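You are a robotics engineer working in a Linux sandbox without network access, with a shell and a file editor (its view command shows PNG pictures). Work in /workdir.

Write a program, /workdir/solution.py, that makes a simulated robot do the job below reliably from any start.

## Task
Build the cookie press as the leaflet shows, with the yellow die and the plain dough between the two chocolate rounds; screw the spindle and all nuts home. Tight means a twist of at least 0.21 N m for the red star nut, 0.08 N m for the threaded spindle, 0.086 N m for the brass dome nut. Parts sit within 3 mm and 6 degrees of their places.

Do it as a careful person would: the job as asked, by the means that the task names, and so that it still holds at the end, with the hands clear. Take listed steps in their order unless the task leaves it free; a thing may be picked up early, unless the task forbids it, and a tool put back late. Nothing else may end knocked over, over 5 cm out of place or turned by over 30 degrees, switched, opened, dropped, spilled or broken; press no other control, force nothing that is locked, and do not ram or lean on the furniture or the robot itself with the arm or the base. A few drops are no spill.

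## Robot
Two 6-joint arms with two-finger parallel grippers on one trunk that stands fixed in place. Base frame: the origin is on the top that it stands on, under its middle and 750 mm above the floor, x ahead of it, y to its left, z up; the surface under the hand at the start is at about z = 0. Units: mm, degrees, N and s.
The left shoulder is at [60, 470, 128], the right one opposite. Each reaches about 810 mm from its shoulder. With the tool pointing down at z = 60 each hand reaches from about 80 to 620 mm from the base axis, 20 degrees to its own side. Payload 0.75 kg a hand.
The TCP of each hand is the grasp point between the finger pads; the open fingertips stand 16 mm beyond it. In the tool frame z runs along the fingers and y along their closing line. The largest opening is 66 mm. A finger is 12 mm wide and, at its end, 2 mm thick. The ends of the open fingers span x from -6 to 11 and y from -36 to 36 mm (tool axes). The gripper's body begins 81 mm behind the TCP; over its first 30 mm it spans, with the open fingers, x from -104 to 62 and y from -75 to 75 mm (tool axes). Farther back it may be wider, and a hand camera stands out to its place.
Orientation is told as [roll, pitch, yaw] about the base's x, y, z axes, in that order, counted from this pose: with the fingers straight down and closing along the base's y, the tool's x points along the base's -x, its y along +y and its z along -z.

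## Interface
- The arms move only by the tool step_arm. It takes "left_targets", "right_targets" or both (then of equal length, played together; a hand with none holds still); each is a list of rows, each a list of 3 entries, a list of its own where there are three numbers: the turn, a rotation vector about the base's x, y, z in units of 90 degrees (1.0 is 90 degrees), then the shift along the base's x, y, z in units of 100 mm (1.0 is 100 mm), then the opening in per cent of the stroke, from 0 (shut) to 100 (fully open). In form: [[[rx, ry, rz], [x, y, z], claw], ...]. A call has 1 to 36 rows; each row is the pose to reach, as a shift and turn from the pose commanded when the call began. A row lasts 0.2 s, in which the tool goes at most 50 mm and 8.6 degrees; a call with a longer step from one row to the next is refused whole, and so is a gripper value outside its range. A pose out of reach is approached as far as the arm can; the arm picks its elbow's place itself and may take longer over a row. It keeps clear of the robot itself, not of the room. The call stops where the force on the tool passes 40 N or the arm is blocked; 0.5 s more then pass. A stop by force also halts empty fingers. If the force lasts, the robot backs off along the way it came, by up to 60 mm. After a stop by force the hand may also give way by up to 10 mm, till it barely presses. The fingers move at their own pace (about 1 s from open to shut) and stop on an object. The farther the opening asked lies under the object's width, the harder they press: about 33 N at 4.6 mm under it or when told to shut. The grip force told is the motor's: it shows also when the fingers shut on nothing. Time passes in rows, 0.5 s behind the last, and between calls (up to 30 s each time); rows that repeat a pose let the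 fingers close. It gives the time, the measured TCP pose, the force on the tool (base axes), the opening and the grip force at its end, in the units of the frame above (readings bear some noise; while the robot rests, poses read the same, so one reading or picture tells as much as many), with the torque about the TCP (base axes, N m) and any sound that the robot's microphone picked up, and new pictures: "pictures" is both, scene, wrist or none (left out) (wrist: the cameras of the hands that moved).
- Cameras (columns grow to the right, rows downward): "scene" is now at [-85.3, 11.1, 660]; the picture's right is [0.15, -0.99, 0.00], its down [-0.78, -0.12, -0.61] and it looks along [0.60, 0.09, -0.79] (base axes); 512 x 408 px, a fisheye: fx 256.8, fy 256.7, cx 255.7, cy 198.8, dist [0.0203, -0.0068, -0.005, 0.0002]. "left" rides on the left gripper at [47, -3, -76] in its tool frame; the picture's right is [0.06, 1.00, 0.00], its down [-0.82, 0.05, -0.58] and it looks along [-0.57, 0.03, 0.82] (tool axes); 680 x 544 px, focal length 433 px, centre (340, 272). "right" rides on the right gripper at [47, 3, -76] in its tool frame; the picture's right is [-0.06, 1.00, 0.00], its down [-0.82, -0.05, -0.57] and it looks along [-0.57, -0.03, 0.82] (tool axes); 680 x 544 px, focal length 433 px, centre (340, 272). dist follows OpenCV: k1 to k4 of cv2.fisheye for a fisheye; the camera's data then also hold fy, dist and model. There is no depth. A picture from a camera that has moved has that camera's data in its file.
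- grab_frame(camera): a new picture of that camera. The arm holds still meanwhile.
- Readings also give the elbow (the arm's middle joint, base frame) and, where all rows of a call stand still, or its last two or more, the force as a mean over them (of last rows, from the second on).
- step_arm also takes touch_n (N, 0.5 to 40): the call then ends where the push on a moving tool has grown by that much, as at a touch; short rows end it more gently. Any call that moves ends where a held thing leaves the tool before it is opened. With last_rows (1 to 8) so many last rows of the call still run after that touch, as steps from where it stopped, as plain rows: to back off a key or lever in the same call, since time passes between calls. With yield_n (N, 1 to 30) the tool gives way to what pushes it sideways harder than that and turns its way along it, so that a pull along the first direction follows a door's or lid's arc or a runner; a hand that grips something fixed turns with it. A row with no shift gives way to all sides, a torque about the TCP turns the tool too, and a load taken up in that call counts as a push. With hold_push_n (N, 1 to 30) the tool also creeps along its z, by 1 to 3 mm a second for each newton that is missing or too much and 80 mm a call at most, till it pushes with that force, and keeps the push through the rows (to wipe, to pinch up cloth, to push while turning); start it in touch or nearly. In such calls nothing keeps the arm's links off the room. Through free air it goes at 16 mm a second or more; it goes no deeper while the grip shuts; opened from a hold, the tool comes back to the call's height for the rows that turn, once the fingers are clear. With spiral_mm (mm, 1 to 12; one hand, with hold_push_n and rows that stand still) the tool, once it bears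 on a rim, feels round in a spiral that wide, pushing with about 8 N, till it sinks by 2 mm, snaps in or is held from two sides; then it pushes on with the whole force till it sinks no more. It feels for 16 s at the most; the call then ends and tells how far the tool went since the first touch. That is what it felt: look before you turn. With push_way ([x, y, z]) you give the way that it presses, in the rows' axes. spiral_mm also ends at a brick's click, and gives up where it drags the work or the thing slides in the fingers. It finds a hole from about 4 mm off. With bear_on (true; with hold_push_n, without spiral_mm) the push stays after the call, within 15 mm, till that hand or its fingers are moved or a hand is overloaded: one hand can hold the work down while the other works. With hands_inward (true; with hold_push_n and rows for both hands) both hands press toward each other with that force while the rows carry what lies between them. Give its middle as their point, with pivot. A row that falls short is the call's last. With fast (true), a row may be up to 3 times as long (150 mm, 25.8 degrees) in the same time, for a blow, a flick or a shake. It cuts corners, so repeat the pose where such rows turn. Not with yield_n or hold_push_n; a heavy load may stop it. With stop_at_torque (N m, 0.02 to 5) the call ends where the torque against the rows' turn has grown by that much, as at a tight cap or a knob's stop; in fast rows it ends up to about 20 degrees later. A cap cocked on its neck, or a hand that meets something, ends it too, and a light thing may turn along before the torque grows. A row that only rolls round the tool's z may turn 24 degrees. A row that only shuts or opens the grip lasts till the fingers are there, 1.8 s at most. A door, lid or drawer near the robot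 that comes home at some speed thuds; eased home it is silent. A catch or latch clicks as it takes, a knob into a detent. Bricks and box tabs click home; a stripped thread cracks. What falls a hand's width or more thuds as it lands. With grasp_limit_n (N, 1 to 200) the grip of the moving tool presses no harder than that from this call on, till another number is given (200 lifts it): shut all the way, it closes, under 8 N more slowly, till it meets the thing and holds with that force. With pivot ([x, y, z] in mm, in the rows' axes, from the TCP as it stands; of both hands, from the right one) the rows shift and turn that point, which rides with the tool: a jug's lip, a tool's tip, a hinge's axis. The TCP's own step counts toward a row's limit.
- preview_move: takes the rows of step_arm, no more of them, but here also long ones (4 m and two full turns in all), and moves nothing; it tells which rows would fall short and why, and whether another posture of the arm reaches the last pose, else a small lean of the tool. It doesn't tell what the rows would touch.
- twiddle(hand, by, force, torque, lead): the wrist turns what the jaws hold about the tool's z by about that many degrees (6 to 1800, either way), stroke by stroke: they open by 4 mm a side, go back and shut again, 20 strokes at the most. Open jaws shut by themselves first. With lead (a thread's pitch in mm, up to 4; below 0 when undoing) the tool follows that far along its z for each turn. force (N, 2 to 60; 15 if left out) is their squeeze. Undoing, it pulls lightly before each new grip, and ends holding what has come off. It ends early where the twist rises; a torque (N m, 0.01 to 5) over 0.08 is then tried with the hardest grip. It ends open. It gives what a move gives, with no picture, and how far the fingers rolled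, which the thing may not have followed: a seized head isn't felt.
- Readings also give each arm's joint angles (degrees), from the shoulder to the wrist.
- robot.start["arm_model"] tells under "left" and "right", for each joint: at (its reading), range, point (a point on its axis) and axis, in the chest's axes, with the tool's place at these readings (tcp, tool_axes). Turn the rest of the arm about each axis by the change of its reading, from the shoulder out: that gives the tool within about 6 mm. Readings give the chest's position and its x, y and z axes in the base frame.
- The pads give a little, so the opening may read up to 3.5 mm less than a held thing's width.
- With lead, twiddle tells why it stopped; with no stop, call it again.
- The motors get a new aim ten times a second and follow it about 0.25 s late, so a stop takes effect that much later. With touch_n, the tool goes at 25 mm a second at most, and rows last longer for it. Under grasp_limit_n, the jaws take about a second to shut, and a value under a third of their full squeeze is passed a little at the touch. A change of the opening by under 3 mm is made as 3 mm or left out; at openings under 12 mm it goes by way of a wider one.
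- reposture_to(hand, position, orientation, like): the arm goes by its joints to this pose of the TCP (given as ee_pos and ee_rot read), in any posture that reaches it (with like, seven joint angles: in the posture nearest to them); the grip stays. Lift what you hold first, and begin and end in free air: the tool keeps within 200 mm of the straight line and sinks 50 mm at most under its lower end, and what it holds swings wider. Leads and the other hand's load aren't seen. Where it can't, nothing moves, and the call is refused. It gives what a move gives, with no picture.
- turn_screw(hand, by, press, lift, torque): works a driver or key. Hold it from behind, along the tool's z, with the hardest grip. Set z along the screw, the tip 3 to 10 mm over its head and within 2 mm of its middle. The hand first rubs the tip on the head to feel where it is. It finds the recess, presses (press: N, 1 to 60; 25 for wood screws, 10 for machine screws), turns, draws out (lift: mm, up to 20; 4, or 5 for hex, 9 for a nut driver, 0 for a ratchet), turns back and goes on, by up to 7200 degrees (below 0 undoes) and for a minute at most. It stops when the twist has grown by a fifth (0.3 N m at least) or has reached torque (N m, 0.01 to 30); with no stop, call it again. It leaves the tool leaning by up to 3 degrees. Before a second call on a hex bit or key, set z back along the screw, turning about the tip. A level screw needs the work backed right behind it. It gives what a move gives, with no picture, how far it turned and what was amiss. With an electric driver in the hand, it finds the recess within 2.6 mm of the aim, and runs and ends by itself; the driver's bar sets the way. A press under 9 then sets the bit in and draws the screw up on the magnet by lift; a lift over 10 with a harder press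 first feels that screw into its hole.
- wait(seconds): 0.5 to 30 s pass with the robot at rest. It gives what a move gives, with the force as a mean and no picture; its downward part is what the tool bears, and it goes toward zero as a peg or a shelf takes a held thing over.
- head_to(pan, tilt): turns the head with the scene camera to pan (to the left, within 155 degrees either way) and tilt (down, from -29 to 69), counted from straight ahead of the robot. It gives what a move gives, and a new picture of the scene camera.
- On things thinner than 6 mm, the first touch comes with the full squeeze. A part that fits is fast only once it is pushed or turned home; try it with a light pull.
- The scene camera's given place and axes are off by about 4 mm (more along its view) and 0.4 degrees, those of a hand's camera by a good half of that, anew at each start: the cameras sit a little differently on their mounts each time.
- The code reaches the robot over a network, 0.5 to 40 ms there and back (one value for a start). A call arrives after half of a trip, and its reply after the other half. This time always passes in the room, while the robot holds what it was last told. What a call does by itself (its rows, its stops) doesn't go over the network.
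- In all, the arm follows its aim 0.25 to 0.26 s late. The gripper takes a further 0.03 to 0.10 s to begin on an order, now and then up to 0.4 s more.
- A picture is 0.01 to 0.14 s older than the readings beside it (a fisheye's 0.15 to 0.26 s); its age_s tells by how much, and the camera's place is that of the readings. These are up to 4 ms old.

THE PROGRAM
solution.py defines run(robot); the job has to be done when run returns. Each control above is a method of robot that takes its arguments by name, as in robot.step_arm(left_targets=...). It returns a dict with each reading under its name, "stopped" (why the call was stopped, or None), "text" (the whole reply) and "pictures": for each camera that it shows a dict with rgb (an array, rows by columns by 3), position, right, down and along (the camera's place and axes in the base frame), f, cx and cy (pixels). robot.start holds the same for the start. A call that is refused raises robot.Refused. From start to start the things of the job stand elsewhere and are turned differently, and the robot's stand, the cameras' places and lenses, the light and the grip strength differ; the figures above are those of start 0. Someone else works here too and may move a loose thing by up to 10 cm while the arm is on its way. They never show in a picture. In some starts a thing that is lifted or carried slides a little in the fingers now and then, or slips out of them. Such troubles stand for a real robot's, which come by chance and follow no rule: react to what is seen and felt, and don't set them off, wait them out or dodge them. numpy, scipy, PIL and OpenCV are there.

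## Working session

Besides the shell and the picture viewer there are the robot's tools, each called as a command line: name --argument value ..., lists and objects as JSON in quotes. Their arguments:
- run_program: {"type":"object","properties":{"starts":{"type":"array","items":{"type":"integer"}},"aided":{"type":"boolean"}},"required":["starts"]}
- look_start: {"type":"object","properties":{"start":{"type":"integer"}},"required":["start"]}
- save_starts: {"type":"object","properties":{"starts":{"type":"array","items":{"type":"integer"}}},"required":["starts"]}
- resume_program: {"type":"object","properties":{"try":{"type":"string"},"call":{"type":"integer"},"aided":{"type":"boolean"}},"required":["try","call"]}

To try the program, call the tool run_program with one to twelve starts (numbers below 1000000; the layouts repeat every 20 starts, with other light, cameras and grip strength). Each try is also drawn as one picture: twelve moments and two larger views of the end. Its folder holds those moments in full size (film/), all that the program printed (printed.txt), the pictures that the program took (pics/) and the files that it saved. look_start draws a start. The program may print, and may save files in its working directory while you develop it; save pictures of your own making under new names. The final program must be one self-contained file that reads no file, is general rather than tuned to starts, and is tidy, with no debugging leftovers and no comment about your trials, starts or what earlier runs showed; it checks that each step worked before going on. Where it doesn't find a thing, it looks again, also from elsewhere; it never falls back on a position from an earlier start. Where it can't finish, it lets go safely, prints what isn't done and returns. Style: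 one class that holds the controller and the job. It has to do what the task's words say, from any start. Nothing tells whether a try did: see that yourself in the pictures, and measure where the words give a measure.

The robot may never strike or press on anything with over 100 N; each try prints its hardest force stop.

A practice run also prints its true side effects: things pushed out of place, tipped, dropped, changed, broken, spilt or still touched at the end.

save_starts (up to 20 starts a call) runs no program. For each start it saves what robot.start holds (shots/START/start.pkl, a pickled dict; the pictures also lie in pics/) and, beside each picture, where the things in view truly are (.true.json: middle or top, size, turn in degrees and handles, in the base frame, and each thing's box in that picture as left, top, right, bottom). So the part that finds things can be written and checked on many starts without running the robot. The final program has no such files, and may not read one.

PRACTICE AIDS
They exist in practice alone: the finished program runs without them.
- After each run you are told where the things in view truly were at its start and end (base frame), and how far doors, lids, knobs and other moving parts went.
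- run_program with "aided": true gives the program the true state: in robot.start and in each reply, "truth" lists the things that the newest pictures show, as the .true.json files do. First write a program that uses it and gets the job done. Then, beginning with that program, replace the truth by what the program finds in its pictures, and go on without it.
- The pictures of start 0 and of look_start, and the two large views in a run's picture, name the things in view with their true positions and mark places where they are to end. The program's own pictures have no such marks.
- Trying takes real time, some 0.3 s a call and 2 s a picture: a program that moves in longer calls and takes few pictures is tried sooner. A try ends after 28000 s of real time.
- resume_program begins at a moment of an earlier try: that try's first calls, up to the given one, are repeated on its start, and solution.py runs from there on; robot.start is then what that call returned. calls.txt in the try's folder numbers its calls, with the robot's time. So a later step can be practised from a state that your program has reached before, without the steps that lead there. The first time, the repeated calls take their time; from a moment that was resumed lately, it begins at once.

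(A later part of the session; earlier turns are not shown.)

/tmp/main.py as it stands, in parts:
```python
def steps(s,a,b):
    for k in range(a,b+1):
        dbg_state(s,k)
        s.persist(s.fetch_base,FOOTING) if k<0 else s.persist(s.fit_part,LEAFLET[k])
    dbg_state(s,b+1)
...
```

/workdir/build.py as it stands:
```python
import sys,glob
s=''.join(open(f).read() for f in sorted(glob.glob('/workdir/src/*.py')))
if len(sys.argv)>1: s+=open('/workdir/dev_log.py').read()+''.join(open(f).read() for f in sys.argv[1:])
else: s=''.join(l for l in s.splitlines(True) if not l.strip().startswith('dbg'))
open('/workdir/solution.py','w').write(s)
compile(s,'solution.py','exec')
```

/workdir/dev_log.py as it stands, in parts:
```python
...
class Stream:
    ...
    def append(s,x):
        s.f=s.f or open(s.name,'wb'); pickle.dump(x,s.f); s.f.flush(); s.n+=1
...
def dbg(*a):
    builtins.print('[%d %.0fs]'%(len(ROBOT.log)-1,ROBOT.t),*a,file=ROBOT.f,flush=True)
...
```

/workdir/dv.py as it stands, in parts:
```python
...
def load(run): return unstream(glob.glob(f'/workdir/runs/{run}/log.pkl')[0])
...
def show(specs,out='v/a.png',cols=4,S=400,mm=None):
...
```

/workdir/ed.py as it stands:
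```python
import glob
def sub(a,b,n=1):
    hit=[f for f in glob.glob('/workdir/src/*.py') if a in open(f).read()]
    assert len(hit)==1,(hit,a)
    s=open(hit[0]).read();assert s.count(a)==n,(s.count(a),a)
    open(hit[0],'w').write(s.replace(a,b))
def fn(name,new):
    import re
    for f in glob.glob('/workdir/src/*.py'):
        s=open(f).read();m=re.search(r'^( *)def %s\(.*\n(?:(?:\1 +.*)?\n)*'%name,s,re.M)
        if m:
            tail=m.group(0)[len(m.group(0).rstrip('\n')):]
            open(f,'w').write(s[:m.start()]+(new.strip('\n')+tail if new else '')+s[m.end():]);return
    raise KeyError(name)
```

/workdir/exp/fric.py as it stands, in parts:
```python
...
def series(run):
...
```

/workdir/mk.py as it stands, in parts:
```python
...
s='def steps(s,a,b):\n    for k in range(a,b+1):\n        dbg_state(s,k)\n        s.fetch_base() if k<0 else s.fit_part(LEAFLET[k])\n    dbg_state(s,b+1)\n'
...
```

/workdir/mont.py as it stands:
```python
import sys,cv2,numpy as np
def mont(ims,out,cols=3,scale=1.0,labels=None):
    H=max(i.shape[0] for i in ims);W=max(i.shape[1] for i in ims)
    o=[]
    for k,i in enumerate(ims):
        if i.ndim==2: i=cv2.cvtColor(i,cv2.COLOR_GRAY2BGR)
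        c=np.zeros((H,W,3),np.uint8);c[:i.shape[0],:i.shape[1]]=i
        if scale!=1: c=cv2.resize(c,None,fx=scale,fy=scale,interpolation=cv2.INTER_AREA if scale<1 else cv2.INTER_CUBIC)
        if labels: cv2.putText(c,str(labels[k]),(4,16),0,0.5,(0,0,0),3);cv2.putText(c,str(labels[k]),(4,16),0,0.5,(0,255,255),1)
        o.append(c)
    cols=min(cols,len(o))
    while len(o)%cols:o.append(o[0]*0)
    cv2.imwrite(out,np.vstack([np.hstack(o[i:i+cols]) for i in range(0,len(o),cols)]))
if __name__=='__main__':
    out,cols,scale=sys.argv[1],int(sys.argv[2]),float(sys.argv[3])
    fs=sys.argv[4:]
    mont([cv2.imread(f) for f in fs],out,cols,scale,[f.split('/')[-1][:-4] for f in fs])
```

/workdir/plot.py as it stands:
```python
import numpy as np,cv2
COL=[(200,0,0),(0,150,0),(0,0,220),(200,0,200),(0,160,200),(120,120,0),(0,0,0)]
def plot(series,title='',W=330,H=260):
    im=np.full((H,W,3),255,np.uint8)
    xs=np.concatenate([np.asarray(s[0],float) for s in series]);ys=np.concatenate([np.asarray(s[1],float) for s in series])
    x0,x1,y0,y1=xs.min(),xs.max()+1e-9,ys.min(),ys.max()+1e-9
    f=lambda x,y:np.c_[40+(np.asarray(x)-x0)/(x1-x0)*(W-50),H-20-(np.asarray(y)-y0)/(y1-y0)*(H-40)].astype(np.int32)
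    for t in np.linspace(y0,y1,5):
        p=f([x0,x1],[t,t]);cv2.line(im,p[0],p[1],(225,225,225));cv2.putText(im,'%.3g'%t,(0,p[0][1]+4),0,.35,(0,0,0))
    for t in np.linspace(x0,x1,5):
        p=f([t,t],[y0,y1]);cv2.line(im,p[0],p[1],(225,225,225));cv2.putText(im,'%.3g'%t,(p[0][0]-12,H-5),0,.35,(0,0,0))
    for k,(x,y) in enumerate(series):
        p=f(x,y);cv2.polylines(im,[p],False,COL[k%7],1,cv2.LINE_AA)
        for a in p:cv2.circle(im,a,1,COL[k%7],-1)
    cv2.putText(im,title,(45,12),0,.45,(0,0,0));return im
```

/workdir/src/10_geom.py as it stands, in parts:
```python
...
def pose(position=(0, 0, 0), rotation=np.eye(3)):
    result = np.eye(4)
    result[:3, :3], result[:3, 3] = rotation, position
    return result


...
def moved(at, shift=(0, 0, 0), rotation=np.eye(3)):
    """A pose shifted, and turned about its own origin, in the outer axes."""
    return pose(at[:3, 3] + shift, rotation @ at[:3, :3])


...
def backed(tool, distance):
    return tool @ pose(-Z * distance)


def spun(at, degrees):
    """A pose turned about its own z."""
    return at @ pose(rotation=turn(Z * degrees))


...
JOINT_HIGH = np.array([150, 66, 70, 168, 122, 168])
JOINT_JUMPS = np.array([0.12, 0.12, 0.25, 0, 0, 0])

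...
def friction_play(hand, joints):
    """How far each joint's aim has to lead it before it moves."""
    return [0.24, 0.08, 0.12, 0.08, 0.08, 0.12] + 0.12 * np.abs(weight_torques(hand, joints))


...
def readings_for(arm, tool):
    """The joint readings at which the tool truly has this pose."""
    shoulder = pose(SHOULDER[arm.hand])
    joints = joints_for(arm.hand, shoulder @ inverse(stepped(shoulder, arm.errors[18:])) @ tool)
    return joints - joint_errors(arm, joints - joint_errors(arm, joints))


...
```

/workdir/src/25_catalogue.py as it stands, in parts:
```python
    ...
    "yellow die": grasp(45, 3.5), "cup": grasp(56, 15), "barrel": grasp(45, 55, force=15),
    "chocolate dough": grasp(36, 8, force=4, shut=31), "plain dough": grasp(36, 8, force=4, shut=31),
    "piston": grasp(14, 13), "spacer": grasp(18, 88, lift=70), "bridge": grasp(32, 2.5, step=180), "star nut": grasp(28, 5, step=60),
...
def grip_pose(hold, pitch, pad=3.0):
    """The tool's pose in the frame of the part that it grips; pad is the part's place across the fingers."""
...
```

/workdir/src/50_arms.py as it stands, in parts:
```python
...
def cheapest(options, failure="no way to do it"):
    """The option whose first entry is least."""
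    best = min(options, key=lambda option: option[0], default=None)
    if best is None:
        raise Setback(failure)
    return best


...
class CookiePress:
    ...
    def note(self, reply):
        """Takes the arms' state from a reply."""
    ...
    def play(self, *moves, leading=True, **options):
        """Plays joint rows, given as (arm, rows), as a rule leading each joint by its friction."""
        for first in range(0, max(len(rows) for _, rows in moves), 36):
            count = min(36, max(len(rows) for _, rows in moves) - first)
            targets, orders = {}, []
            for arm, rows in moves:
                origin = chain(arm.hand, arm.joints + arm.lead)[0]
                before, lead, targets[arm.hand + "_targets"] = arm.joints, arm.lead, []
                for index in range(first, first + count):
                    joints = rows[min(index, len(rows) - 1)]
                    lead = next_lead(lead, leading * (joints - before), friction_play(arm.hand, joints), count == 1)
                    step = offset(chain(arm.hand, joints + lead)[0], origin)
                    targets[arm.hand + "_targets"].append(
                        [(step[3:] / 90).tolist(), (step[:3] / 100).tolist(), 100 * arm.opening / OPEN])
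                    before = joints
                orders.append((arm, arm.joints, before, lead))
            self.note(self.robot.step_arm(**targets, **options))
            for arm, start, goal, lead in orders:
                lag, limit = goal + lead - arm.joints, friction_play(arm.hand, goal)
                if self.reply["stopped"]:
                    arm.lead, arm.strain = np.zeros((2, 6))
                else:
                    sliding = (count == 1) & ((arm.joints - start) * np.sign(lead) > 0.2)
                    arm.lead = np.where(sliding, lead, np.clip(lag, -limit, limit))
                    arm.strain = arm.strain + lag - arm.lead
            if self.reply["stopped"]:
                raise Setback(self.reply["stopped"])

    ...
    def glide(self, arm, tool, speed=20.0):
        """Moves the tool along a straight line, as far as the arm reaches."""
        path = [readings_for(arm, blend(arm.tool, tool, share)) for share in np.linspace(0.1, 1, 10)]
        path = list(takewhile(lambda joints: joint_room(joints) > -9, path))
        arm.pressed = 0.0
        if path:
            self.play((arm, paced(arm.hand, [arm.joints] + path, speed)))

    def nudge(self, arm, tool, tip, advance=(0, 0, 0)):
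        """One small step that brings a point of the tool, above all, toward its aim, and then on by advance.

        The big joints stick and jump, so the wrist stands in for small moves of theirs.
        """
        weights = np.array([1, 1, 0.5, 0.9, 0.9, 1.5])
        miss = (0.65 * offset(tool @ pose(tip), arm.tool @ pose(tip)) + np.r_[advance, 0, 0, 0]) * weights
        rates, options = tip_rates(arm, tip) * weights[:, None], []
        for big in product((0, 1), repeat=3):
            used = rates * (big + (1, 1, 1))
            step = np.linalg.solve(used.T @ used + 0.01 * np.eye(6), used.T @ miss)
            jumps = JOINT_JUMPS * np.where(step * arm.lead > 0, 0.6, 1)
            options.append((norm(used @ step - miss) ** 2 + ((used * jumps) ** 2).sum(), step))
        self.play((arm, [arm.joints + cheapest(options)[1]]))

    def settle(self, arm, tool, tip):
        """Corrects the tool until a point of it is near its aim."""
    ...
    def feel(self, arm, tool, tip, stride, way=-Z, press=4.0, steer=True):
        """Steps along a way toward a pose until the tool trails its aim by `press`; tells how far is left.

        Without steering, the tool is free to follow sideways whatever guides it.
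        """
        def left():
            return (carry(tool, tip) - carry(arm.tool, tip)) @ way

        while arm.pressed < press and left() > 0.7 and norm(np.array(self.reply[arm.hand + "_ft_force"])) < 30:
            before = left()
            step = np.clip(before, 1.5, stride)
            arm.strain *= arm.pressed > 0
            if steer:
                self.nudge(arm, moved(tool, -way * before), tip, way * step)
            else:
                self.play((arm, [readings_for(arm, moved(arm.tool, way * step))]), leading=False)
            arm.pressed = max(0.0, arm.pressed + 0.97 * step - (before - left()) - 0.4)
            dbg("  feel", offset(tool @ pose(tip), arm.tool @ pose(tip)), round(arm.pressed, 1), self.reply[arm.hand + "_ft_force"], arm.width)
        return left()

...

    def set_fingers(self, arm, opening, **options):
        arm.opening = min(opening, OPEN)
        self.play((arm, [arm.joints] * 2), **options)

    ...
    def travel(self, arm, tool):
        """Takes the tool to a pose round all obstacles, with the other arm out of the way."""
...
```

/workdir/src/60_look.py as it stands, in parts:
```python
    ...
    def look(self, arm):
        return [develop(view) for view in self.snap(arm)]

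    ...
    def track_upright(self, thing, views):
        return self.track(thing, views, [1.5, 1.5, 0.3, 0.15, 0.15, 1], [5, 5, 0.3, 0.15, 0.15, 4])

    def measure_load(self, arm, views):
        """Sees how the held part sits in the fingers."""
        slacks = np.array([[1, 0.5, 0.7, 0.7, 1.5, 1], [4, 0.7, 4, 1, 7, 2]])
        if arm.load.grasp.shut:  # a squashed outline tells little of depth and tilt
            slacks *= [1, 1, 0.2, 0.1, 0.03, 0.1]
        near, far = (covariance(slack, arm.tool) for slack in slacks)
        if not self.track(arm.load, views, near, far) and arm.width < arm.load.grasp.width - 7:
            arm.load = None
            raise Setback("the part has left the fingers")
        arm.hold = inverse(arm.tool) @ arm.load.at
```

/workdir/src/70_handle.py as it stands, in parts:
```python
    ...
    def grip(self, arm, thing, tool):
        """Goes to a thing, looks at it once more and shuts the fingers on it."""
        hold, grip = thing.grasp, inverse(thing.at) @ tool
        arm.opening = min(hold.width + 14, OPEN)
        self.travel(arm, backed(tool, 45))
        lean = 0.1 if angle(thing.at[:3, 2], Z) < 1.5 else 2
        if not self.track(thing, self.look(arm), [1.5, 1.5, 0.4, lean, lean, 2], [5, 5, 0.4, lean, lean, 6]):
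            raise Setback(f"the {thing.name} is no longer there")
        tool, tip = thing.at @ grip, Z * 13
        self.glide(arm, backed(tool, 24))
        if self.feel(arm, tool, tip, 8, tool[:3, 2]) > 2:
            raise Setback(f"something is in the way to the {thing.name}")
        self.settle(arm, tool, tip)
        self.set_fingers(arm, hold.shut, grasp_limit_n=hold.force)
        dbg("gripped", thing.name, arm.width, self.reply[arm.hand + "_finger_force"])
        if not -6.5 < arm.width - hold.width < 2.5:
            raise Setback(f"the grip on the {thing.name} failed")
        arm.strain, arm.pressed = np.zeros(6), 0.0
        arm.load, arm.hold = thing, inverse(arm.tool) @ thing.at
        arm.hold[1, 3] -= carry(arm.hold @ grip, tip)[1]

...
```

```bash
cd /workdir; d=$(ls -d runs/* | tail -1); echo $d; grep -v "  \(feel\|settle\|option\)\|travel\|search" $d/log.txt | cut -c1-420 | head -150
```

```text
runs/016_start7
[0 517s] STATE 5 call 0
[2 523s] fit chocolate dough 1 0.69 [ 0.36 -0.13 -0.3  -0.    0.   -0.  ] [ 332.19 -138.82    9.59]
[20 540s] gripped chocolate dough 1 32.4 2.4
[23 546s] fit chocolate dough 1 0.53 [ 1.18  1.68 -1.45 -0.17 -0.03  0.13] [167.99  62.6  165.86]
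[25 549s] fit chocolate dough 1 0.51 [-0.01  0.33  0.13  0.    0.    0.  ] [137.67  64.09 179.73]
[27 551s] fit chocolate dough 1 0.52 [ 0.02  0.04  0.01  0.   -0.    0.  ] [185.08  65.74 193.61]
[27 551s] fit barrel 0.79 [-0.11  0.11 -0.03  0.04 -0.    0.01] [161.58  60.99  72.95]
[38 562s] entered chocolate dough 1 6.1 [-0.33 -0.91 73.92 -0.4   0.58 -0.14]
[44 570s] fit chocolate dough 1 0.72 [ -2.84  -0.31   0.12   2.5    1.81 -16.02] [158.73  60.68  73.07]
[44 570s] seated chocolate dough 1 [-2.7  -0.94  0.13] 3.0
[44 570s] STATE 6 call 44
[46 576s] fit plain dough 0.7 [ 0.72 -0.46 -0.12  0.   -0.    0.  ] [ 336.41 -210.62    9.3 ]
[52 583s] gripped plain dough 29.8 25.8
[53 584s] SETBACK plain dough stopped in row 1 (right hand): the held thing left the tool; the commanded pose is now the measured one
[58 595s] fit plain dough 0.79 [ 0.18  0.25 -1.52  1.08 -0.13  0.08] [ 336.59 -210.37    7.77]
[62 606s] fit base 0.76 [ 0.91  0.4  -0.22  0.13  0.12  0.  ] [162.32  61.47  -1.59]
[62 606s] seated plain dough [ 229.47 -226.11  -87.27] 0.3
[64 614s] fit plain dough 0.54 [-0.24  0.08 -0.21  0.   -0.   -0.  ] [ 335.76 -210.52    8.71]
[70 621s] SETBACK plain dough stopped in row 2 (right hand): the held thing left the tool; the commanded pose is now the measured one
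[75 630s] fit plain dough 0.76 [ 0.8  -0.83 -0.45  1.59  0.24 -0.01] [ 336.56 -211.35    8.26]
[79 641s] fit base 0.77 [ 0.2   0.28 -0.13 -0.06 -0.06  0.09] [162.83  61.41  -0.78]
[79 641s] seated plain dough [ 230.2  -227.96  -87.3 ] 0.3
[81 649s] fit plain dough 0.56 [-0.18  0.12 -0.24  0.    0.    0.  ] [ 336.46 -211.92    8.79]
[89 657s] gripped plain dough 31.2 1.1
[90 658s] SETBACK plain dough stopped in row 1 (right hand): the held thing left the tool; the commanded pose is now the measured one
[95 669s] fit plain dough 0.76 [-0.58 -1.32 -1.84  0.33 -0.68 -0.02] [ 335.88 -213.24    6.95]
[99 678s] fit base 0.75 [-0.16  0.03 -0.35  0.14  0.03 -0.01] [162.61  61.55  -0.81]
[99 678s] seated plain dough [ 230.02 -230.76  -87.43] 0.3
[101 687s] fit plain dough 0.52 [-0.04 -0.34 -0.13  0.    0.    0.  ] [ 335.79 -215.24    8.87]
[106 692s] SETBACK plain dough stopped in row 2 (right hand): the held thing left the tool; the commanded pose is now the measured one
[111 704s] fit plain dough 0.78 [ 1.41  0.08 -1.6   0.71 -0.44 -0.07] [ 337.2  -215.16    7.27]
[115 713s] fit base 0.77 [-0.01  0.29 -0.5   0.13  0.01 -0.08] [162.62  61.57  -0.87]
[115 713s] seated plain dough [ 232.11 -232.09  -86.89] 0.3
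[117 721s] fit plain dough 0.52 [ 0.16 -0.2  -0.1   0.    0.    0.  ] [ 337.43 -217.05    9.24]
[126 730s] gripped plain dough 31.0 1.4
[127 731s] SETBACK plain dough stopped in row 1 (right hand): the held thing left the tool; the commanded pose is now the measured one
[132 742s] fit plain dough 0.75 [ 0.11 -0.85 -1.82  0.37 -0.52 -0.07] [ 337.54 -217.89    7.42]
[136 751s] fit base 0.75 [-0.03  0.25 -0.3   0.14  0.06 -0.04] [162.61  61.54  -0.89]
[136 751s] seated plain dough [ 232.89 -234.77  -87.02] 0.3
[138 759s] fit plain dough 0.51 [ 0.41 -0.33 -0.09  0.   -0.    0.  ] [ 337.99 -219.96    9.25]
[147 768s] SETBACK plain dough stopped in row 2 (right hand): the held thing left the tool; the commanded pose is now the measured one
[147 768s] Traceback (most recent call last):
  File "solution.py", line 1775, in run
  File "solution.py", line 1787, in main
  File "solution.py", line 1781, in steps
  File "solution.py", line 1663, in persist
<run_path>.Setback: stopped in row 2 (right hand): the held thing left the tool; the commanded pose is now the measured one

[147 768s] END cpu 47 MB 167
```

```bash
cd /workdir; awk -F'[][ ]' '$2<=20 || ($2>=44 && $2<=53)' runs/016_start7/log.txt | cut -c1-150; cat > /tmp/s.py <<'EOF'
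from dv import *
for run,rng in (('016_start7',[19,20,21,22,38,39,40,51,52,53,54,69,70,71,88,89,90]),('013_start7',range(27,31))):
  log=load(run)
  for i in rng:
    n,a,r=log[i];print(i,{k:(len(v),round(v[-1][2]*.66,1)) if 'targ' in k else v for k,v in a.items()},r['time_s'],r['right_gripper_width'],r['right_finger_force'],[l for l in r['text'].splitlines() if not l.startswith(('left_','right_','chest','head','time'))])
show([('016_start7','plain',44,64)],cols=4,S=400)
EOF
./py /tmp/s.py
```

```text
[0 517s] STATE 5 call 0
[0 517s]   option left -30 1.0 0.72 [-64.  51. -39.  -8.  47.  15.] [-80.   1.  30.  16.  30. -29.]
[0 517s]   option left 30 1.17 1.05 [ -61.   52.  -41.  -19.   52. -144.] [-62.  19.   5. -32.  73. -68.]
[0 517s]   option left -40 0.79 0.87 [-60.  48. -29. -31.  38.  48.] [-62.   3.  31. -52.  38.  88.]
[0 517s]   option left 40 0.93 1.05 [ -60.   47.  -27.  -32.   37. -130.] [-61.   3.  32. -53.  38. -91.]
[0 517s]   option right -10 0.49 1.51 [51. 17. 17. -1. 47.  7.] [ 78.  32. -22.   2.  70.  -9.]
[0 517s]   option right 10 0.49 1.8 [50. 29. -3.  1. 75.  4.] [ 77.  32. -21.   5.  71. 148.]
[0 517s]   option right -20 0.56 0.92 [51. 12. 26. -4. 33.  9.] [ 78.  25.  -9.   4.  54. -11.]
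[0 517s]   option right 20 0.54 1.36 [ 49.  36. -14.   2.  88.   4.] [ 73.  28. -12.  16.  61. 130.]
[0 517s]   option right -30 0.72 0.69 [  36.   21.   16.   37.   56. -105.] [79. 20.  3. -2. 38.  4.]
[0 517s]   option right 30 0.62 1.06 [38. 34. -6. 24. 83. 46.] [ 70.  24.  -3.  28.  51. 119.]
[0 517s] travel right 18 1 [51.  5. 26. -3. 39.  9.]
[2 523s] fit chocolate dough 1 0.69 [ 0.36 -0.13 -0.3  -0.    0.   -0.  ] [ 332.19 -138.82    9.59]
[4 526s]   feel [  2.46   5.42 -17.62  -0.62   0.34   0.09] 0.2 [0.1, -0.1, 2.7] 49.9
[5 526s]   feel [  2.93   2.43 -10.8   -1.23   0.01  -0.04] 0.6 [-0.4, 0.9, 2.3] 49.9
[6 527s]   feel [ 1.5   2.53 -2.33 -0.88  0.07 -0.14] 0.0 [-0.3, 1.1, 3.2] 49.9
[7 528s]   feel [ 0.8   2.57  2.51 -0.81 -0.   -0.04] 0.0 [-1.1, -0.6, 2.0] 49.9
[7 528s]   settle [ 0.8   2.57  2.51 -0.81 -0.   -0.04]
[8 529s]   settle [ 0.08  1.29  2.18 -1.23  0.02  0.26]
[9 529s]   settle [-0.87  0.43  1.24 -1.38  0.43 -0.08]
[10 530s]   settle [-0.16  0.39  0.72 -1.58  0.37 -0.25]
[11 531s]   settle [ 1.03 -0.23  0.84 -1.77 -0.1  -0.02]
[12 532s]   settle [-0.55  0.6   0.63 -1.57  0.23  0.12]
[13 533s]   settle [-1.97  3.01  0.82 -0.98  0.82  0.03]
[14 533s]   settle [-0.6   0.99  0.51 -1.65  0.44  0.25]
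[15 534s]   settle [-0.18  1.53  0.83 -1.44  0.37  0.19]
[16 535s]   settle [ 0.79  0.7   0.94 -1.63  0.03 -0.05]
[17 536s]   settle [ 1.11  0.59  0.94 -1.63  0.03 -0.25]
[18 536s]   settle [ 0.03  1.    1.02 -1.51  0.43 -0.31]
[19 537s]   settle [ 0.03  1.    1.02 -1.51  0.43 -0.31]
[20 540s] gripped chocolate dough 1 32.4 2.4
[44 570s] fit chocolate dough 1 0.72 [ -2.84  -0.31   0.12   2.5    1.81 -16.02] [158.73  60.68  73.07]
[44 570s] seated chocolate dough 1 [-2.7  -0.94  0.13] 3.0
[44 570s] STATE 6 call 44
[44 570s]   option left 50 2.36 1.15 [ -62.   62.  -50.  -37.   36. -131.] [-61.  -2.  40. -74.  30. -79.]
[44 570s]   option left -60 1.25 1.03 [-61.  59. -40. -62.  27.  74.] [-55.   3.  40. -87.  45. 123.]
[44 570s]   option right -10 0.5 1.51 [43.  9. 29.  1. 43. -3.] [ 78.  31. -25.   2.  74.  -9.]
[44 570s]   option right 10 0.47 1.8 [43. 21. 11. -0. 69. -2.] [ 77.  31. -24.   5.  74. 149.]
[44 570s]   option right -20 0.58 0.92 [42.  4. 37.  2. 29. -4.] [ 78.  24. -11.   4.  57. -11.]
[44 570s]   option right 20 0.5 1.36 [43. 27.  2. -0. 81. -2.] [ 73.  26. -15.  15.  64. 131.]
[44 570s]   option right -30 0.74 0.69 [ 59.  14.  26. -37.  56. 112.] [79. 18.  1. -2. 41.  4.]
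[44 570s]   option right 30 0.55 1.06 [43. 34. -7. -1. 93. -2.] [ 70.  23.  -6.  27.  54. 121.]
[44 570s] travel right 18 1 [42. -3. 37.  2. 37. -4.]
[46 576s] fit plain dough 0.7 [ 0.72 -0.46 -0.12  0.   -0.    0.  ] [ 336.41 -210.62    9.3 ]
[48 579s]   feel [  3.28   3.55 -20.52  -0.87   0.51  -0.01] 0.7 [-0.9, 1.3, 2.5] 49.7
[49 580s]   feel [  2.75   3.58 -11.8   -0.44   0.09   0.1 ] 0.0 [0.4, 1.1, 2.1] 49.7
[50 580s]   feel [ 0.63  2.22 -4.14 -0.37  0.15  0.13] 0.0 [0.7, 0.9, 3.7] 49.7
[51 581s]   feel [-0.15  0.49  0.39 -0.64  0.02  0.23] 0.0 [-0.1, 0.9, 3.2] 49.7
[51 581s]   settle [-0.15  0.49  0.39 -0.64  0.02  0.23]
[52 583s] gripped plain dough 29.8 25.8
[53 584s] SETBACK plain dough stopped in row 1 (right hand): the held thing left the tool; the commanded pose is now the measured one
  File "solution.py", line 1775, in run
  File "solution.py", line 1787, in main
  File "solution.py", line 1781, in steps
  File "solution.py", line 1663, in persist

19 {'right_targets': (1, 50.0)} 537.0 49.9 0.1 ["right joints allow a turn about the tool's z of: [160.0, -180.0]"]
20 {'right_targets': (2, 31.0), 'grasp_limit_n': 4} 539.5 32.4 2.4 ["right joints allow a turn about the tool's z of: [160.0, -180.0]"]
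21 {'right_targets': (5, 31.0)} 541.0 32.4 2.5 ["right joints allow a turn about the tool's z of: [170.0, -180.0]"]
22 {'right_targets': (14, 31.0)} 545.1 32.4 2.4 ["right joints allow a turn about the tool's z of: [180.0, -160.0]"]
38 {'right_targets': (1, 31.0)} 561.5 32.4 2.5 ["right joints allow a turn about the tool's z of: [180.0, -160.0]"]
39 {'right_targets': (1, 31.0)} 562.2 32.4 3.2 ["right joints allow a turn about the tool's z of: [180.0, -160.0]"]
40 {'right_targets': (2, 44.0)} 564.2 43.4 0.2 ["right joints allow a turn about the tool's z of: [180.0, -160.0]"]
51 {'right_targets': (1, 50.0)} 581.0 49.7 0.1 ["right joints allow a turn about the tool's z of: [180.0, -170.0]"]
52 {'right_targets': (2, 31.0), 'grasp_limit_n': 4} 583.4 29.8 25.8 ["right joints allow a turn about the tool's z of: [180.0, -170.0]"]
53 {'right_targets': (5, 31.0)} 583.8 30.2 1.2 ["right joints allow a turn about the tool's z of: [180.0, -170.0]", 'stopped in row 1 (right hand): the held thing left the tool; the commanded pose is now the measured one']
54 {'right_targets': (2, 38.2)} 584.8 37.9 0.0 ["right joints allow a turn about the tool's z of: [180.0, -170.0]"]
69 {'right_targets': (1, 50.0)} 618.4 51.6 0.1 ["right joints allow a turn about the tool's z of: [180.0, -170.0]"]
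70 {'right_targets': (2, 31.0), 'grasp_limit_n': 4} 620.6 30.7 1.8 ["right joints allow a turn about the tool's z of: [180.0, -170.0]", 'stopped in row 2 (right hand): the held thing left the tool; the commanded pose is now the measured one']
71 {'right_targets': (2, 38.7)} 621.8 38.6 0.0 ["right joints allow a turn about the tool's z of: [180.0, -170.0]"]
88 {'right_targets': (1, 50.0)} 654.7 49.7 0.1 ["right joints allow a turn about the tool's z of: [180.0, -170.0]"]
89 {'right_targets': (2, 31.0), 'grasp_limit_n': 4} 656.6 31.2 1.1 ["right joints allow a turn about the tool's z of: [180.0, -170.0]"]
90 {'right_targets': (5, 31.0)} 657.8 31.2 1.1 ["right joints allow a turn about the tool's z of: [180.0, -170.0]", 'stopped in row 1 (right hand): the held thing left the tool; the commanded pose is now the measured one']
27 {'right_targets': (1, 50.0)} 512.1 49.7 0.1 ["right joints allow a turn about the tool's z of: [170.0, -170.0]"]
28 {'right_targets': (2, 0.0), 'grasp_limit_n': 2} 514.1 34.1 1.3 ["right joints allow a turn about the tool's z of: [170.0, -170.0]"]
29 {'seconds': 1} 515.6 30.7 2.1 []
30 {'seconds': 1} 517.1 31.2 4.5 []
```

View /workdir/v/a.png

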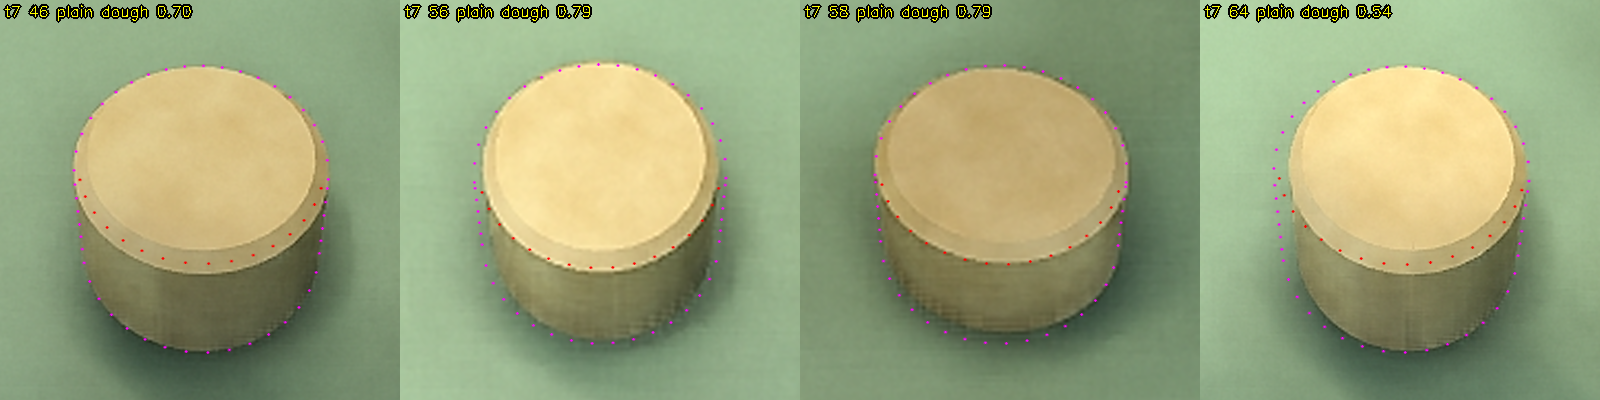

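```bash
cd /workdir; cat > /tmp/sn.py <<'EOF'
arm=s.arms[1];ROBOT.limit=1e9
def st(): return (round(s.reply['time_s']-t0,1),arm.width,s.reply['right_finger_force'])
def test(a,b,lim,w=2):
    global t0
    s.set_fingers(arm,a,grasp_limit_n=200);t0=s.reply['time_s'];out=[arm.width]
    try: arm.opening=b;s.play((arm,[arm.joints]),grasp_limit_n=lim)
    except Setback as e: out.append('left')
    out.append(st())
    for _ in range(w): s.note(s.robot.wait(seconds=.5));out.append(st())
    dbg('test',a,b,lim,out)
for a,b,l in((50,31,4),(50,32,4),(50,33,4),(38,32.3,4),(50,0,4),(50,0,2),(50,0,7),(50,0,9),(38,32.3,9),(38,36,200),(38,37,200)): test(a,b,l)
class Done(Exception): pass
for name,tests in(('chocolate dough 1',[(38,32.3,200)]*10+[(38,31.5,200)]*5),('plain dough',[(38.3,32.3,5)]*10+[(38,32.3,9)]*6),('chocolate dough 2',[(38+k*.43,0,2.5) for k in range(15)])):
    th=s.things[name];tool=spun(pose(th.at[:3,3]),40)@grip_pose(th.grasp,0)
    arm.opening=50;s.travel(arm,backed(tool,45));s.glide(arm,backed(tool,24));s.feel(arm,tool,Z*13,8);s.settle(arm,tool,Z*13)
    dbg(name)
    for t in tests: test(*t)
    s.set_fingers(arm,50,grasp_limit_n=200);s.glide(arm,backed(tool,45));s.track_upright(th,s.look(arm))
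EOF
python mk.py 16 015_start7:5:12:/tmp/sn.py
```

```text
runs/015_start7 5 call 30 (add the resumed calls) t 518
```

resume_program --try "015_start7" --call 316

```text
start 7: the program ran to its end; ended at 823 s after 269 calls; force stops 0; side effects: none; picture: runs/017_start7/film.png
truly, at the start (base frame, mm): cookie press base middle [266.0, 104.0, 101.0], turned 117.0 degrees; drip dish middle [250.0, -73.0, 18.0], turned -87.0 degrees; cradle plate middle [265.0, 392.0, 15.0], turned -90.0 degrees; brass die cup middle [328.0, -69.0, 25.0], turned -87.0 degrees; yellow flower die middle [257.0, -217.0, 15.0], turned -87.0 degrees; clear press barrel middle [410.0, -36.0, 50.0], turned 133.0 degrees; chocolate dough round middle [331.0, -141.0, 21.0], turned -87.0 degrees; plain dough round middle [335.0, -213.0, 21.0], turned -87.0 degrees; chocolate dough round middle [338.0, -285.0, 21.0], turned -87.0 degrees; white piston middle [425.0, -139.0, 23.0], turned 15.0 degrees; spacer tube middle [430.0, 450.0, 65.0], turned -90.0 degrees; spacer tube middle [430.0, 395.0, 65.0], turned -90.0 degrees; press bridge middle [343.0, 392.0, 20.0], turned -90.0 degrees; black hand grip middle [420.0, 267.0, 16.0], turned -90.0 degrees; red star nut middle [260.0, 263.0, 19.0], turned -90.0 degrees; red star nut middle [322.0, 263.0, 19.0], turned -90.0 degrees
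truly, at the end (base frame, mm): cookie press base middle [162.0, 60.0, 101.0], turned -179.0 degrees; cradle plate middle [162.0, 59.0, 57.0], turned 1.0 degrees; brass die cup middle [162.0, 59.0, 67.0], turned -106.0 degrees; yellow flower die middle [162.0, 58.0, 70.0], turned -90.0 degrees; clear press barrel middle [161.0, 59.0, 114.0], turned 121.0 degrees; chocolate dough round middle [327.0, -143.0, 21.0], turned -85.0 degrees; plain dough round middle [333.0, -216.0, 21.0], turned -84.0 degrees; chocolate dough round middle [340.0, -285.0, 21.0], turned -85.0 degrees; white piston middle [425.0, -139.0, 23.0], turned 15.0 degrees; spacer tube middle [430.0, 450.0, 65.0], turned -90.0 degrees; spacer tube middle [430.0, 395.0, 65.0], turned -90.0 degrees; press bridge middle [343.0, 392.0, 20.0], turned -90.0 degrees; black hand grip middle [420.0, 267.0, 16.0], turned -90.0 degrees; red star nut middle [260.0, 263.0, 19.0], turned -90.0 degrees; red star nut middle [322.0, 263.0, 19.0], turned -90.0 degrees; threaded spindle middle [430.0, 330.0, 53.0], turned -90.0 degrees
```

```bash
cd /workdir; d=$(ls -d runs/* | tail -1); echo $d; grep -v "  \(feel\|settle\|option\)\|travel\|search" $d/log.txt | cut -c1-420 | head -150
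```

```text
runs/017_start7
[4 522s] test 50 31 4 [49.9, (1.8, 31.2, 0.1), (2.8, 31.2, 0.1), (3.8, 31.2, 0.1)]
[8 528s] test 50 32 4 [50.2, (1.7, 31.2, 0.1), (2.7, 31.2, 0.0), (3.8, 31.2, 0.1)]
[12 533s] test 50 33 4 [50.2, (1.8, 34.3, 0.0), (2.8, 34.3, 0.1), (3.8, 34.3, 0.1)]
[16 538s] test 38 32.3 4 [38.2, (0.9, 31.2, 0.0), (1.9, 31.2, 0.0), (3.0, 31.2, 0.1)]
[20 544s] test 50 0 4 [50.2, (3.8, 0.0, 13.4), (4.8, 0.0, 13.4), (5.8, 0.0, 13.2)]
[24 552s] test 50 0 2 [50.4, (3.8, 0.0, 10.5), (4.8, 0.0, 10.5), (5.8, 0.0, 10.8)]
[28 559s] test 50 0 7 [49.7, (3.5, 0.0, 23.0), (4.5, 0.0, 22.8), (5.6, 0.0, 22.4)]
[32 566s] test 50 0 9 [49.7, (3.7, 0.0, 5.8), (4.8, 0.0, 5.9), (5.8, 0.0, 6.4)]
[36 571s] test 38 32.3 9 [37.9, (1.0, 31.9, 0.1), (2.0, 31.9, 0.1), (3.0, 31.9, 0.0)]
[40 575s] test 38 36 200 [37.9, (0.7, 35.0, 0.1), (1.7, 35.0, 0.1), (2.7, 35.0, 0.1)]
[44 580s] test 38 37 200 [37.9, (0.7, 37.9, 0.1), (1.8, 37.9, 0.0), (2.8, 37.9, 0.1)]
[53 590s] chocolate dough 1
[57 594s] test 38 32.3 200 [37.9, 'left', (1.1, 32.4, 0.3), (2.1, 31.9, 1.3), (3.1, 29.3, 20.8)]
[61 598s] test 38 32.3 200 [37.7, 'left', (1.0, 31.2, 2.8), (2.0, 31.2, 3.0), (3.0, 31.2, 3.0)]
[65 603s] test 38 32.3 200 [38.2, 'left', (1.1, 32.4, 0.1), (2.1, 30.7, 3.6), (3.2, 32.6, 1.3)]
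[69 607s] test 38 32.3 200 [37.7, (1.6, 32.6, 1.4), (2.7, 32.4, 1.1), (3.7, 32.4, 1.1)]
[73 612s] test 38 32.3 200 [38.4, 'left', (1.1, 31.4, 2.6), (2.2, 31.4, 2.0), (3.2, 31.4, 1.4)]
[77 616s] test 38 32.3 200 [38.4, 'left', (1.0, 30.7, 2.6), (2.0, 30.7, 2.7), (3.0, 30.7, 2.3)]
[81 620s] test 38 32.3 200 [37.7, (0.7, 29.0, 19.5), (1.7, 32.6, 1.6), (2.8, 32.6, 1.0)]
[85 624s] test 38 32.3 200 [37.7, 'left', (1.1, 31.4, 2.0), (2.2, 31.4, 2.0), (3.2, 31.4, 2.1)]
[89 628s] test 38 32.3 200 [38.4, 'left', (1.0, 31.0, 3.2), (2.0, 30.7, 3.2), (3.1, 30.7, 3.0)]
[93 632s] test 38 32.3 200 [37.9, 'left', (1.2, 31.7, 0.0), (2.2, 32.2, 1.5), (3.3, 32.2, 1.3)]
[97 636s] test 38 31.5 200 [38.2, 'left', (1.0, 31.2, 0.6), (2.0, 31.9, 1.7), (3.1, 31.7, 1.3)]
[101 640s] test 38 31.5 200 [37.9, 'left', (1.1, 31.7, 0.1), (2.1, 26.6, 16.9), (3.1, 30.5, 25.0)]
[105 645s] test 38 31.5 200 [37.7, 'left', (1.0, 30.7, 2.0), (2.0, 30.7, 2.5), (3.1, 30.7, 2.2)]
[109 649s] test 38 31.5 200 [37.7, 'left', (1.1, 31.4, 0.1), (2.1, 31.9, 1.2), (3.1, 31.9, 1.4)]
[113 653s] test 38 31.5 200 [37.9, 'left', (1.1, 31.7, 0.1), (2.1, 27.1, 16.8), (3.1, 31.9, 1.2)]
[116 657s] fit chocolate dough 1 0.71 [-3.27 -1.93 -0.61  0.04  0.1   3.27] [ 328.56 -140.62    9.28]
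[123 664s] plain dough
[127 668s] test 38.3 32.3 5 [37.9, (0.9, 32.6, 2.3), (2.0, 32.4, 2.5), (3.0, 32.4, 2.2)]
[131 672s] test 38.3 32.3 5 [38.4, 'left', (1.4, 42.2, 0.1), (2.4, 32.6, 8.7), (3.5, 32.4, 0.8)]
[135 677s] test 38.3 32.3 5 [38.4, (0.9, 31.9, 2.1), (2.0, 31.7, 1.5), (3.0, 31.7, 1.1)]
[139 681s] test 38.3 32.3 5 [37.9, (1.0, 33.8, 0.1), (2.0, 33.8, 0.1), (3.0, 33.8, 0.0)]
[143 685s] test 38.3 32.3 5 [37.9, (0.7, 33.8, 0.1), (1.7, 33.8, 0.1), (2.7, 33.8, 0.1)]
[147 688s] test 38.3 32.3 5 [37.9, (0.7, 33.8, 0.0), (1.7, 33.8, 0.1), (2.8, 33.8, 0.1)]
[151 692s] test 38.3 32.3 5 [37.9, (0.9, 33.8, 0.1), (1.9, 33.8, 0.0), (3.0, 33.8, 0.0)]
[155 696s] test 38.3 32.3 5 [37.9, (1.0, 33.8, 0.0), (2.0, 33.8, 0.1), (3.0, 33.8, 0.2)]
[159 700s] test 38.3 32.3 5 [37.9, (0.8, 33.8, 0.1), (1.8, 33.8, 0.0), (2.8, 33.8, 0.0)]
[163 704s] test 38.3 32.3 5 [37.9, (0.9, 33.8, 0.0), (1.9, 33.8, 0.0), (3.0, 33.8, 0.0)]
[167 709s] test 38 32.3 9 [37.9, 'left', (1.2, 32.4, 0.2), (2.2, 32.2, 1.0), (3.2, 32.2, 1.3)]
[171 712s] test 38 32.3 9 [38.2, (0.7, 31.7, 4.5), (1.7, 30.7, 2.0), (2.7, 30.7, 1.9)]
[175 717s] test 38 32.3 9 [37.9, (0.9, 28.8, 19.0), (1.9, 32.6, 0.7), (3.0, 32.6, 0.9)]
[179 721s] test 38 32.3 9 [37.7, 'left', (1.6, 31.9, 1.0), (2.6, 31.9, 0.6), (3.7, 31.9, 0.9)]
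[183 725s] test 38 32.3 9 [37.9, 'left', (1.1, 31.2, 1.8), (2.1, 31.0, 2.0), (3.2, 31.0, 1.7)]
[187 729s] test 38 32.3 9 [37.9, (0.9, 31.2, 3.3), (2.0, 31.0, 1.1), (3.0, 31.0, 1.3)]
[190 733s] fit plain dough 0.72 [-1.48 -3.52 -0.05  0.12  0.2   7.  ] [ 334.21 -213.69    9.37]
[206 746s] chocolate dough 2
[210 751s] test 38.0 0 2.5 [37.9, (1.6, 30.7, 8.5), (2.6, 30.0, 4.4), (3.6, 30.7, 4.5)]
[214 756s] test 38.43 0 2.5 [38.6, (1.7, 29.8, 8.3), (2.8, 31.0, 4.3), (3.8, 31.0, 3.9)]
[218 762s] test 38.86 0 2.5 [38.9, (2.1, 30.2, 3.5), (3.1, 30.7, 4.8), (4.1, 30.7, 4.6)]
[222 766s] test 39.29 0 2.5 [39.6, (1.1, 33.1, 1.8), (2.1, 33.1, 1.2), (3.1, 33.1, 1.5)]
[226 770s] test 39.72 0 2.5 [40.3, (1.1, 33.6, 1.0), (2.1, 30.7, 11.7), (3.2, 30.7, 4.0)]
[230 776s] test 40.15 0 2.5 [40.8, (2.3, 31.2, 10.6), (3.3, 31.2, 3.0), (4.3, 31.2, 3.6)]
[234 780s] test 40.58 0 2.5 [41.3, (1.1, 32.9, 7.2), (2.1, 30.2, 2.4), (3.1, 30.7, 4.0)]
[238 785s] test 41.01 0 2.5 [40.8, (1.8, 30.0, 9.3), (2.8, 30.5, 4.8), (3.8, 30.5, 4.1)]
[242 790s] test 41.44 0 2.5 [41.5, (1.8, 31.0, 9.7), (2.8, 30.7, 5.0), (3.8, 30.7, 3.9)]
[246 795s] test 41.87 0 2.5 [41.8, (2.0, 30.7, 1.8), (3.0, 31.2, 3.3), (4.0, 31.2, 3.5)]
[250 800s] test 42.3 0 2.5 [42.2, (1.3, 33.1, 1.7), (2.3, 33.1, 1.9), (3.3, 33.1, 1.9)]
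[254 804s] test 42.73 0 2.5 [43.0, (1.4, 33.1, 7.7), (2.4, 29.8, 3.2), (3.5, 30.2, 5.2)]
[258 809s] test 43.16 0 2.5 [43.2, (1.3, 33.8, 1.5), (2.4, 30.2, 13.0), (3.4, 30.2, 4.6)]
[262 814s] test 43.59 0 2.5 [43.2, (2.0, 30.5, 7.4), (3.1, 29.3, 3.1), (4.1, 30.5, 4.3)]
[266 820s] test 44.019999999999996 0 2.5 [43.4, (2.0, 30.7, 8.2), (3.0, 30.0, 3.3), (4.0, 30.7, 4.3)]
[269 823s] fit chocolate dough 2 0.68 [ 1.84 -0.67  0.03  0.    0.    0.  ] [ 341.71 -282.98    9.67]
[269 823s] END cpu 3 MB 152
```

```bash
cd /workdir; cat > /tmp/s.py <<'EOF'
from dv import *
sys.path.insert(0,'exp')
from fric import series
P=[[] for j in range(6)];R=[[] for j in range(6)]
for run in ('014_start7','015_start7','016_start7','017_start7','011_start7','013_start7','009_start7','012_start2','012_start3','012_start5','012_start9','012_start8','012_start6'):
    S=series(run)
    for a,b in zip(S,S[1:]):
        if b.i==a.i+1 and np.abs(b.dc).max()<.02:
            for j in range(6):
                if abs(a.last[j])>.3: P[j].append((a.dq[j] if a.n==1 else a.last[j],b.dq[j],a.n==1))
        if b.i==a.i+1 and a.n==b.n==1:
            for j in range(6):
                if a.dq[j]*b.dq[j]>0 and min(abs(a.dq[j]),abs(b.dc[j]))>.15 and a.dq[j]*b.dc[j]>0: R[j].append(np.array([a.dc[j],b.dc[j],b.dq[j]])*np.sign(a.dq[j]))
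for j in range(6):
    p=np.array(P[j]);r=np.array(R[j])
    print(j,[(len(q),np.median(q[:,1]*np.sign(q[:,0])).round(3),np.mean(q[:,1]*np.sign(q[:,0])).round(3),np.abs(q[:,0]).mean().round(2)) for q in(p[p[:,2]==1],p[p[:,2]==0])],len(r),np.linalg.lstsq(np.c_[r[:,:2],r[:,0]*0+1],r[:,2],rcond=None)[0])
for run,lo,hi in(('016_start7',3,9),('015_start7',33,39),('014_start7',3,9)):
    for x in series(run):
        if lo<=x.i<=hi: print(x.i,x.n,x.dc[:5],x.dq[:5],(x.c-x.q)[:5],friction_play(x.h,x.q)[1:3])
EOF
./py /tmp/s.py | sed 's/np.float64//g'
```

```text
0 [(13, (0.033), (0.101), (0.28)), (590, (0.012), (0.026), (0.72))] 212 [0.16 0.79 0.01]
1 [(18, (0.065), (0.087), (0.4)), (494, (0.034), (0.043), (0.71))] 338 [0.09 0.92 0.03]
2 [(23, (0.11), (0.196), (0.58)), (510, (0.048), (0.063), (0.79))] 385 [ 0.08  0.93 -0.  ]
3 [(26, (0.0), (-0.077), (0.42)), (391, (0.041), (0.07), (0.84))] 244 [-0.06  1.02 -0.01]
4 [(30, (0.05), (0.08), (0.74)), (450, (0.038), (0.05), (0.77))] 430 [0.14 0.85 0.01]
5 [(28, (0.018), (0.079), (0.39)), (722, (0.015), (0.045), (1.21))] 253 [0.05 0.89 0.04]
3 3 [-0.85  4.36  0.29  2.58 -4.45] [-1.32  3.11  0.9   2.53 -4.73] [-0.71  2.1  -0.13  3.15 -1.5 ] [0.71 0.5 ]
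4 1 [-0.14  1.18 -0.05  0.82 -1.55] [ 0.01  1.1   0.02 -0.08 -1.52] [-0.85  2.18 -0.2   4.05 -1.53] [0.72 0.5 ]
5 1 [ 0.01  1.29 -0.05  0.54 -1.17] [-0.01  0.98  0.25  1.06 -1.53] [-0.83  2.49 -0.5   3.53 -1.17] [0.72 0.5 ]
6 1 [-0.    1.3   0.08 -0.39 -1.28] [-0.06  1.21  0.17 -0.43 -1.15] [-0.78  2.57 -0.59  3.58 -1.3 ] [0.73 0.49]
7 1 [-0.06  0.53  0.14  0.15 -0.85] [-0.07  0.69  0.11 -0.05 -0.7 ] [-0.76  2.42 -0.56  3.78 -1.46] [0.73 0.49]
8 1 [-0.08 -0.33  0.12  0.36 -0.44] [-0.04  0.06 -0.07  0.25 -0.32] [-0.8   2.03 -0.37  3.89 -1.58] [0.74 0.49]
9 1 [-0.04 -1.03  0.04  0.24 -0.08] [ 0.03 -0.06 -0.01 -0.24 -0.31] [-0.86  1.06 -0.32  4.37 -1.34] [0.74 0.49]
33 3 [-0.61  3.61  1.39  1.77 -4.58] [-0.99  2.14  2.15  1.73 -5.07] [-1.15  2.2  -0.7   1.23 -0.31] [0.78 0.51]
34 1 [-0.02  1.03 -0.04  0.46 -1.18] [-0.03  0.92  0.09  0.26 -1.14] [-1.14  2.31 -0.83  1.43 -0.35] [0.79 0.51]
35 1 [-0.02  1.15 -0.05  0.29 -0.85] [-0.02  0.87  0.22  0.24 -1.11] [-1.14  2.59 -1.1   1.48 -0.09] [0.79 0.5 ]
36 1 [-0.01  1.16  0.15  0.14 -0.88] [-0.06  1.01  0.51  0.47 -1.25] [-1.1   2.74 -1.45  1.15  0.28] [0.8 0.5]
37 1 [-0.06  0.23  0.28 -0.19 -0.56] [-0.01  0.47 -0.01 -0.2  -0.04] [-1.15  2.5  -1.16  1.16 -0.23] [0.8  0.49]
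38 1 [-0.02 -1.58  0.07  0.16 -0.44] [-0.06 -0.13  0.06  0.17 -0.54] [-1.11  1.05 -1.16  1.15 -0.14] [0.8  0.49]
39 1 [-0.06 -0.06  0.05  0.17 -0.13] [-0.09 -0.06  0.    0.11 -0.15] [-1.08  1.04 -1.11  1.21 -0.11] [0.8  0.49]
3 3 [-0.72  1.3   2.27  0.73 -3.1 ] [-0.69  1.09  1.67  0.27 -3.18] [-1.03  1.72 -1.28  1.1   0.7 ] [1.06 0.56]
4 1 [ 0.15  0.74  0.    0.12 -0.77] [ 0.01  0.82 -0.05 -0.03 -0.67] [-0.89  1.63 -1.23  1.24  0.6 ] [1.07 0.56]
5 1 [ 0.02  0.83 -0.01  0.08 -0.45] [-0.01  0.49  0.58  0.11 -0.98] [-0.87  1.98 -1.82  1.21  1.13] [1.07 0.56]
6 1 [ 0.    0.84 -0.01 -0.02 -0.6 ] [-0.02  0.76  0.18  0.21 -0.67] [-0.84  2.05 -2.02  0.98  1.19] [1.08 0.56]
7 1 [-0.    0.15  0.   -0.21 -0.26] [-0.02  0.46  0.1   0.1   0.14] [-0.82  1.74 -2.11  0.67  0.8 ] [1.08 0.56]
8 1 [-0.01 -2.08 -0.02 -0.1  -0.4 ] [ 0.03 -0.27 -0.17 -0.28 -0.13] [-0.86 -0.07 -1.96  0.85  0.53] [1.08 0.56]
9 1 [ 0.    0.48  0.01  0.03 -0.15] [-0.01 -0.06  0.02 -0.08 -0.35] [-0.85  0.47 -1.97  0.97  0.72] [1.08 0.56]
```

```bash
cd /workdir; cat > /tmp/e6.py <<'EOF'
from ed import *
sub("JOINT_JUMPS = np.array([0.12, 0.12, 0.25, 0, 0, 0])","JOINT_JUMPS = np.array([0.07, 0.09, 0.15, 0, 0, 0])")
sub("weights = np.array([1, 1, 0.5, 0.9, 0.9, 1.5])","weights = np.array([1, 1, 0.5, 1.3, 1.3, 1.5])")
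sub("np.where(step * arm.lead > 0, 0.6, 1)\n","np.where(step * arm.lead > 0, 0.4, 1)\n")
sub("self.play((arm, [arm.joints + cheapest(options)[1]]))","self.play((arm, [arm.joints + cheapest(options)[1]] * 2))")
sub("self.play((arm, [readings_for(arm, moved(arm.tool, way * step))]), leading=False)","self.play((arm, [readings_for(arm, moved(arm.tool, way * step))] * 2), leading=False)")
sub("friction_play(arm.hand, joints), count == 1)","friction_play(arm.hand, joints), count < 3)")
sub("sliding = (count == 1) &","sliding = (count < 3) &")
sub("left() > 0.7 and","left() > 1 and")
sub("step = np.clip(before, 1.5, stride)","step = min(0.85 * before + 0.3, stride)")
sub('force=4, shut=31','force=3',2)
fn('grasp','''
def grasp(width, floor, force=200, step=15, x=0, lift=50):
    """How a part is held: its width there, the fingertips' height on it and the squeeze.

    step is the turn between the ways to hold it, x is the place along it,
    and lift is how far it is first drawn straight up.
    """
    return Record(width=width, floor=floor, force=force, soft=force < 7, step=step, x=x, lift=lift)
''')
sub("if arm.load.grasp.shut:","if arm.load.grasp.soft:")
sub("""        self.set_fingers(arm, hold.shut, grasp_limit_n=hold.force)
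""","""        self.set_fingers(arm, 0, 8 if hold.soft else 2, grasp_limit_n=hold.force)
""")
sub("def set_fingers(self, arm, opening, **options):","def set_fingers(self, arm, opening, rows=2, **options):")
sub("[arm.joints] * 2), **options)","[arm.joints] * rows), **options)")
sub("if not -6.5 < arm.width - hold.width < 2.5:","if not -4.5 - 5 * hold.soft < arm.width - hold.width < 2.5:")
sub("arm.load.grasp.width - 7:","arm.load.grasp.width - 10:")
EOF
./py /tmp/e6.py; cat > /tmp/sn.py <<'EOF'
arm=s.arms[1];ROBOT.limit=1e9
def st(): return (arm.width,s.reply['right_finger_force'])
for name,lim in(('chocolate dough 1',4),('plain dough',3),('chocolate dough 2',2)):
    th=s.things[name];tool=spun(pose(th.at[:3,3]),45)@grip_pose(th.grasp,-20)
    arm.opening=50;s.travel(arm,backed(tool,45));s.glide(arm,backed(tool,24));dbg(name)
    for k in range(12):
        s.feel(arm,tool,Z*13,8);s.settle(arm,tool,Z*13);s.set_fingers(arm,47+.37*k);out=[]
        try:
            s.set_fingers(arm,0,8,grasp_limit_n=lim);out.append(st());s.glide(arm,moved(tool,Z*12));out.append(st())
        except Setback as e: out.append(str(e)[:60])
        dbg('test',lim,out)
    s.feel(arm,tool,Z*13,8);s.set_fingers(arm,50);s.glide(arm,backed(tool,45));s.track_upright(th,s.look(arm))
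steps(s,5,12)
EOF
python mk.py 16 015_start7:5:12:/tmp/sn.py
```

```text
runs/015_start7 5 call 30 (add the resumed calls) t 518
```

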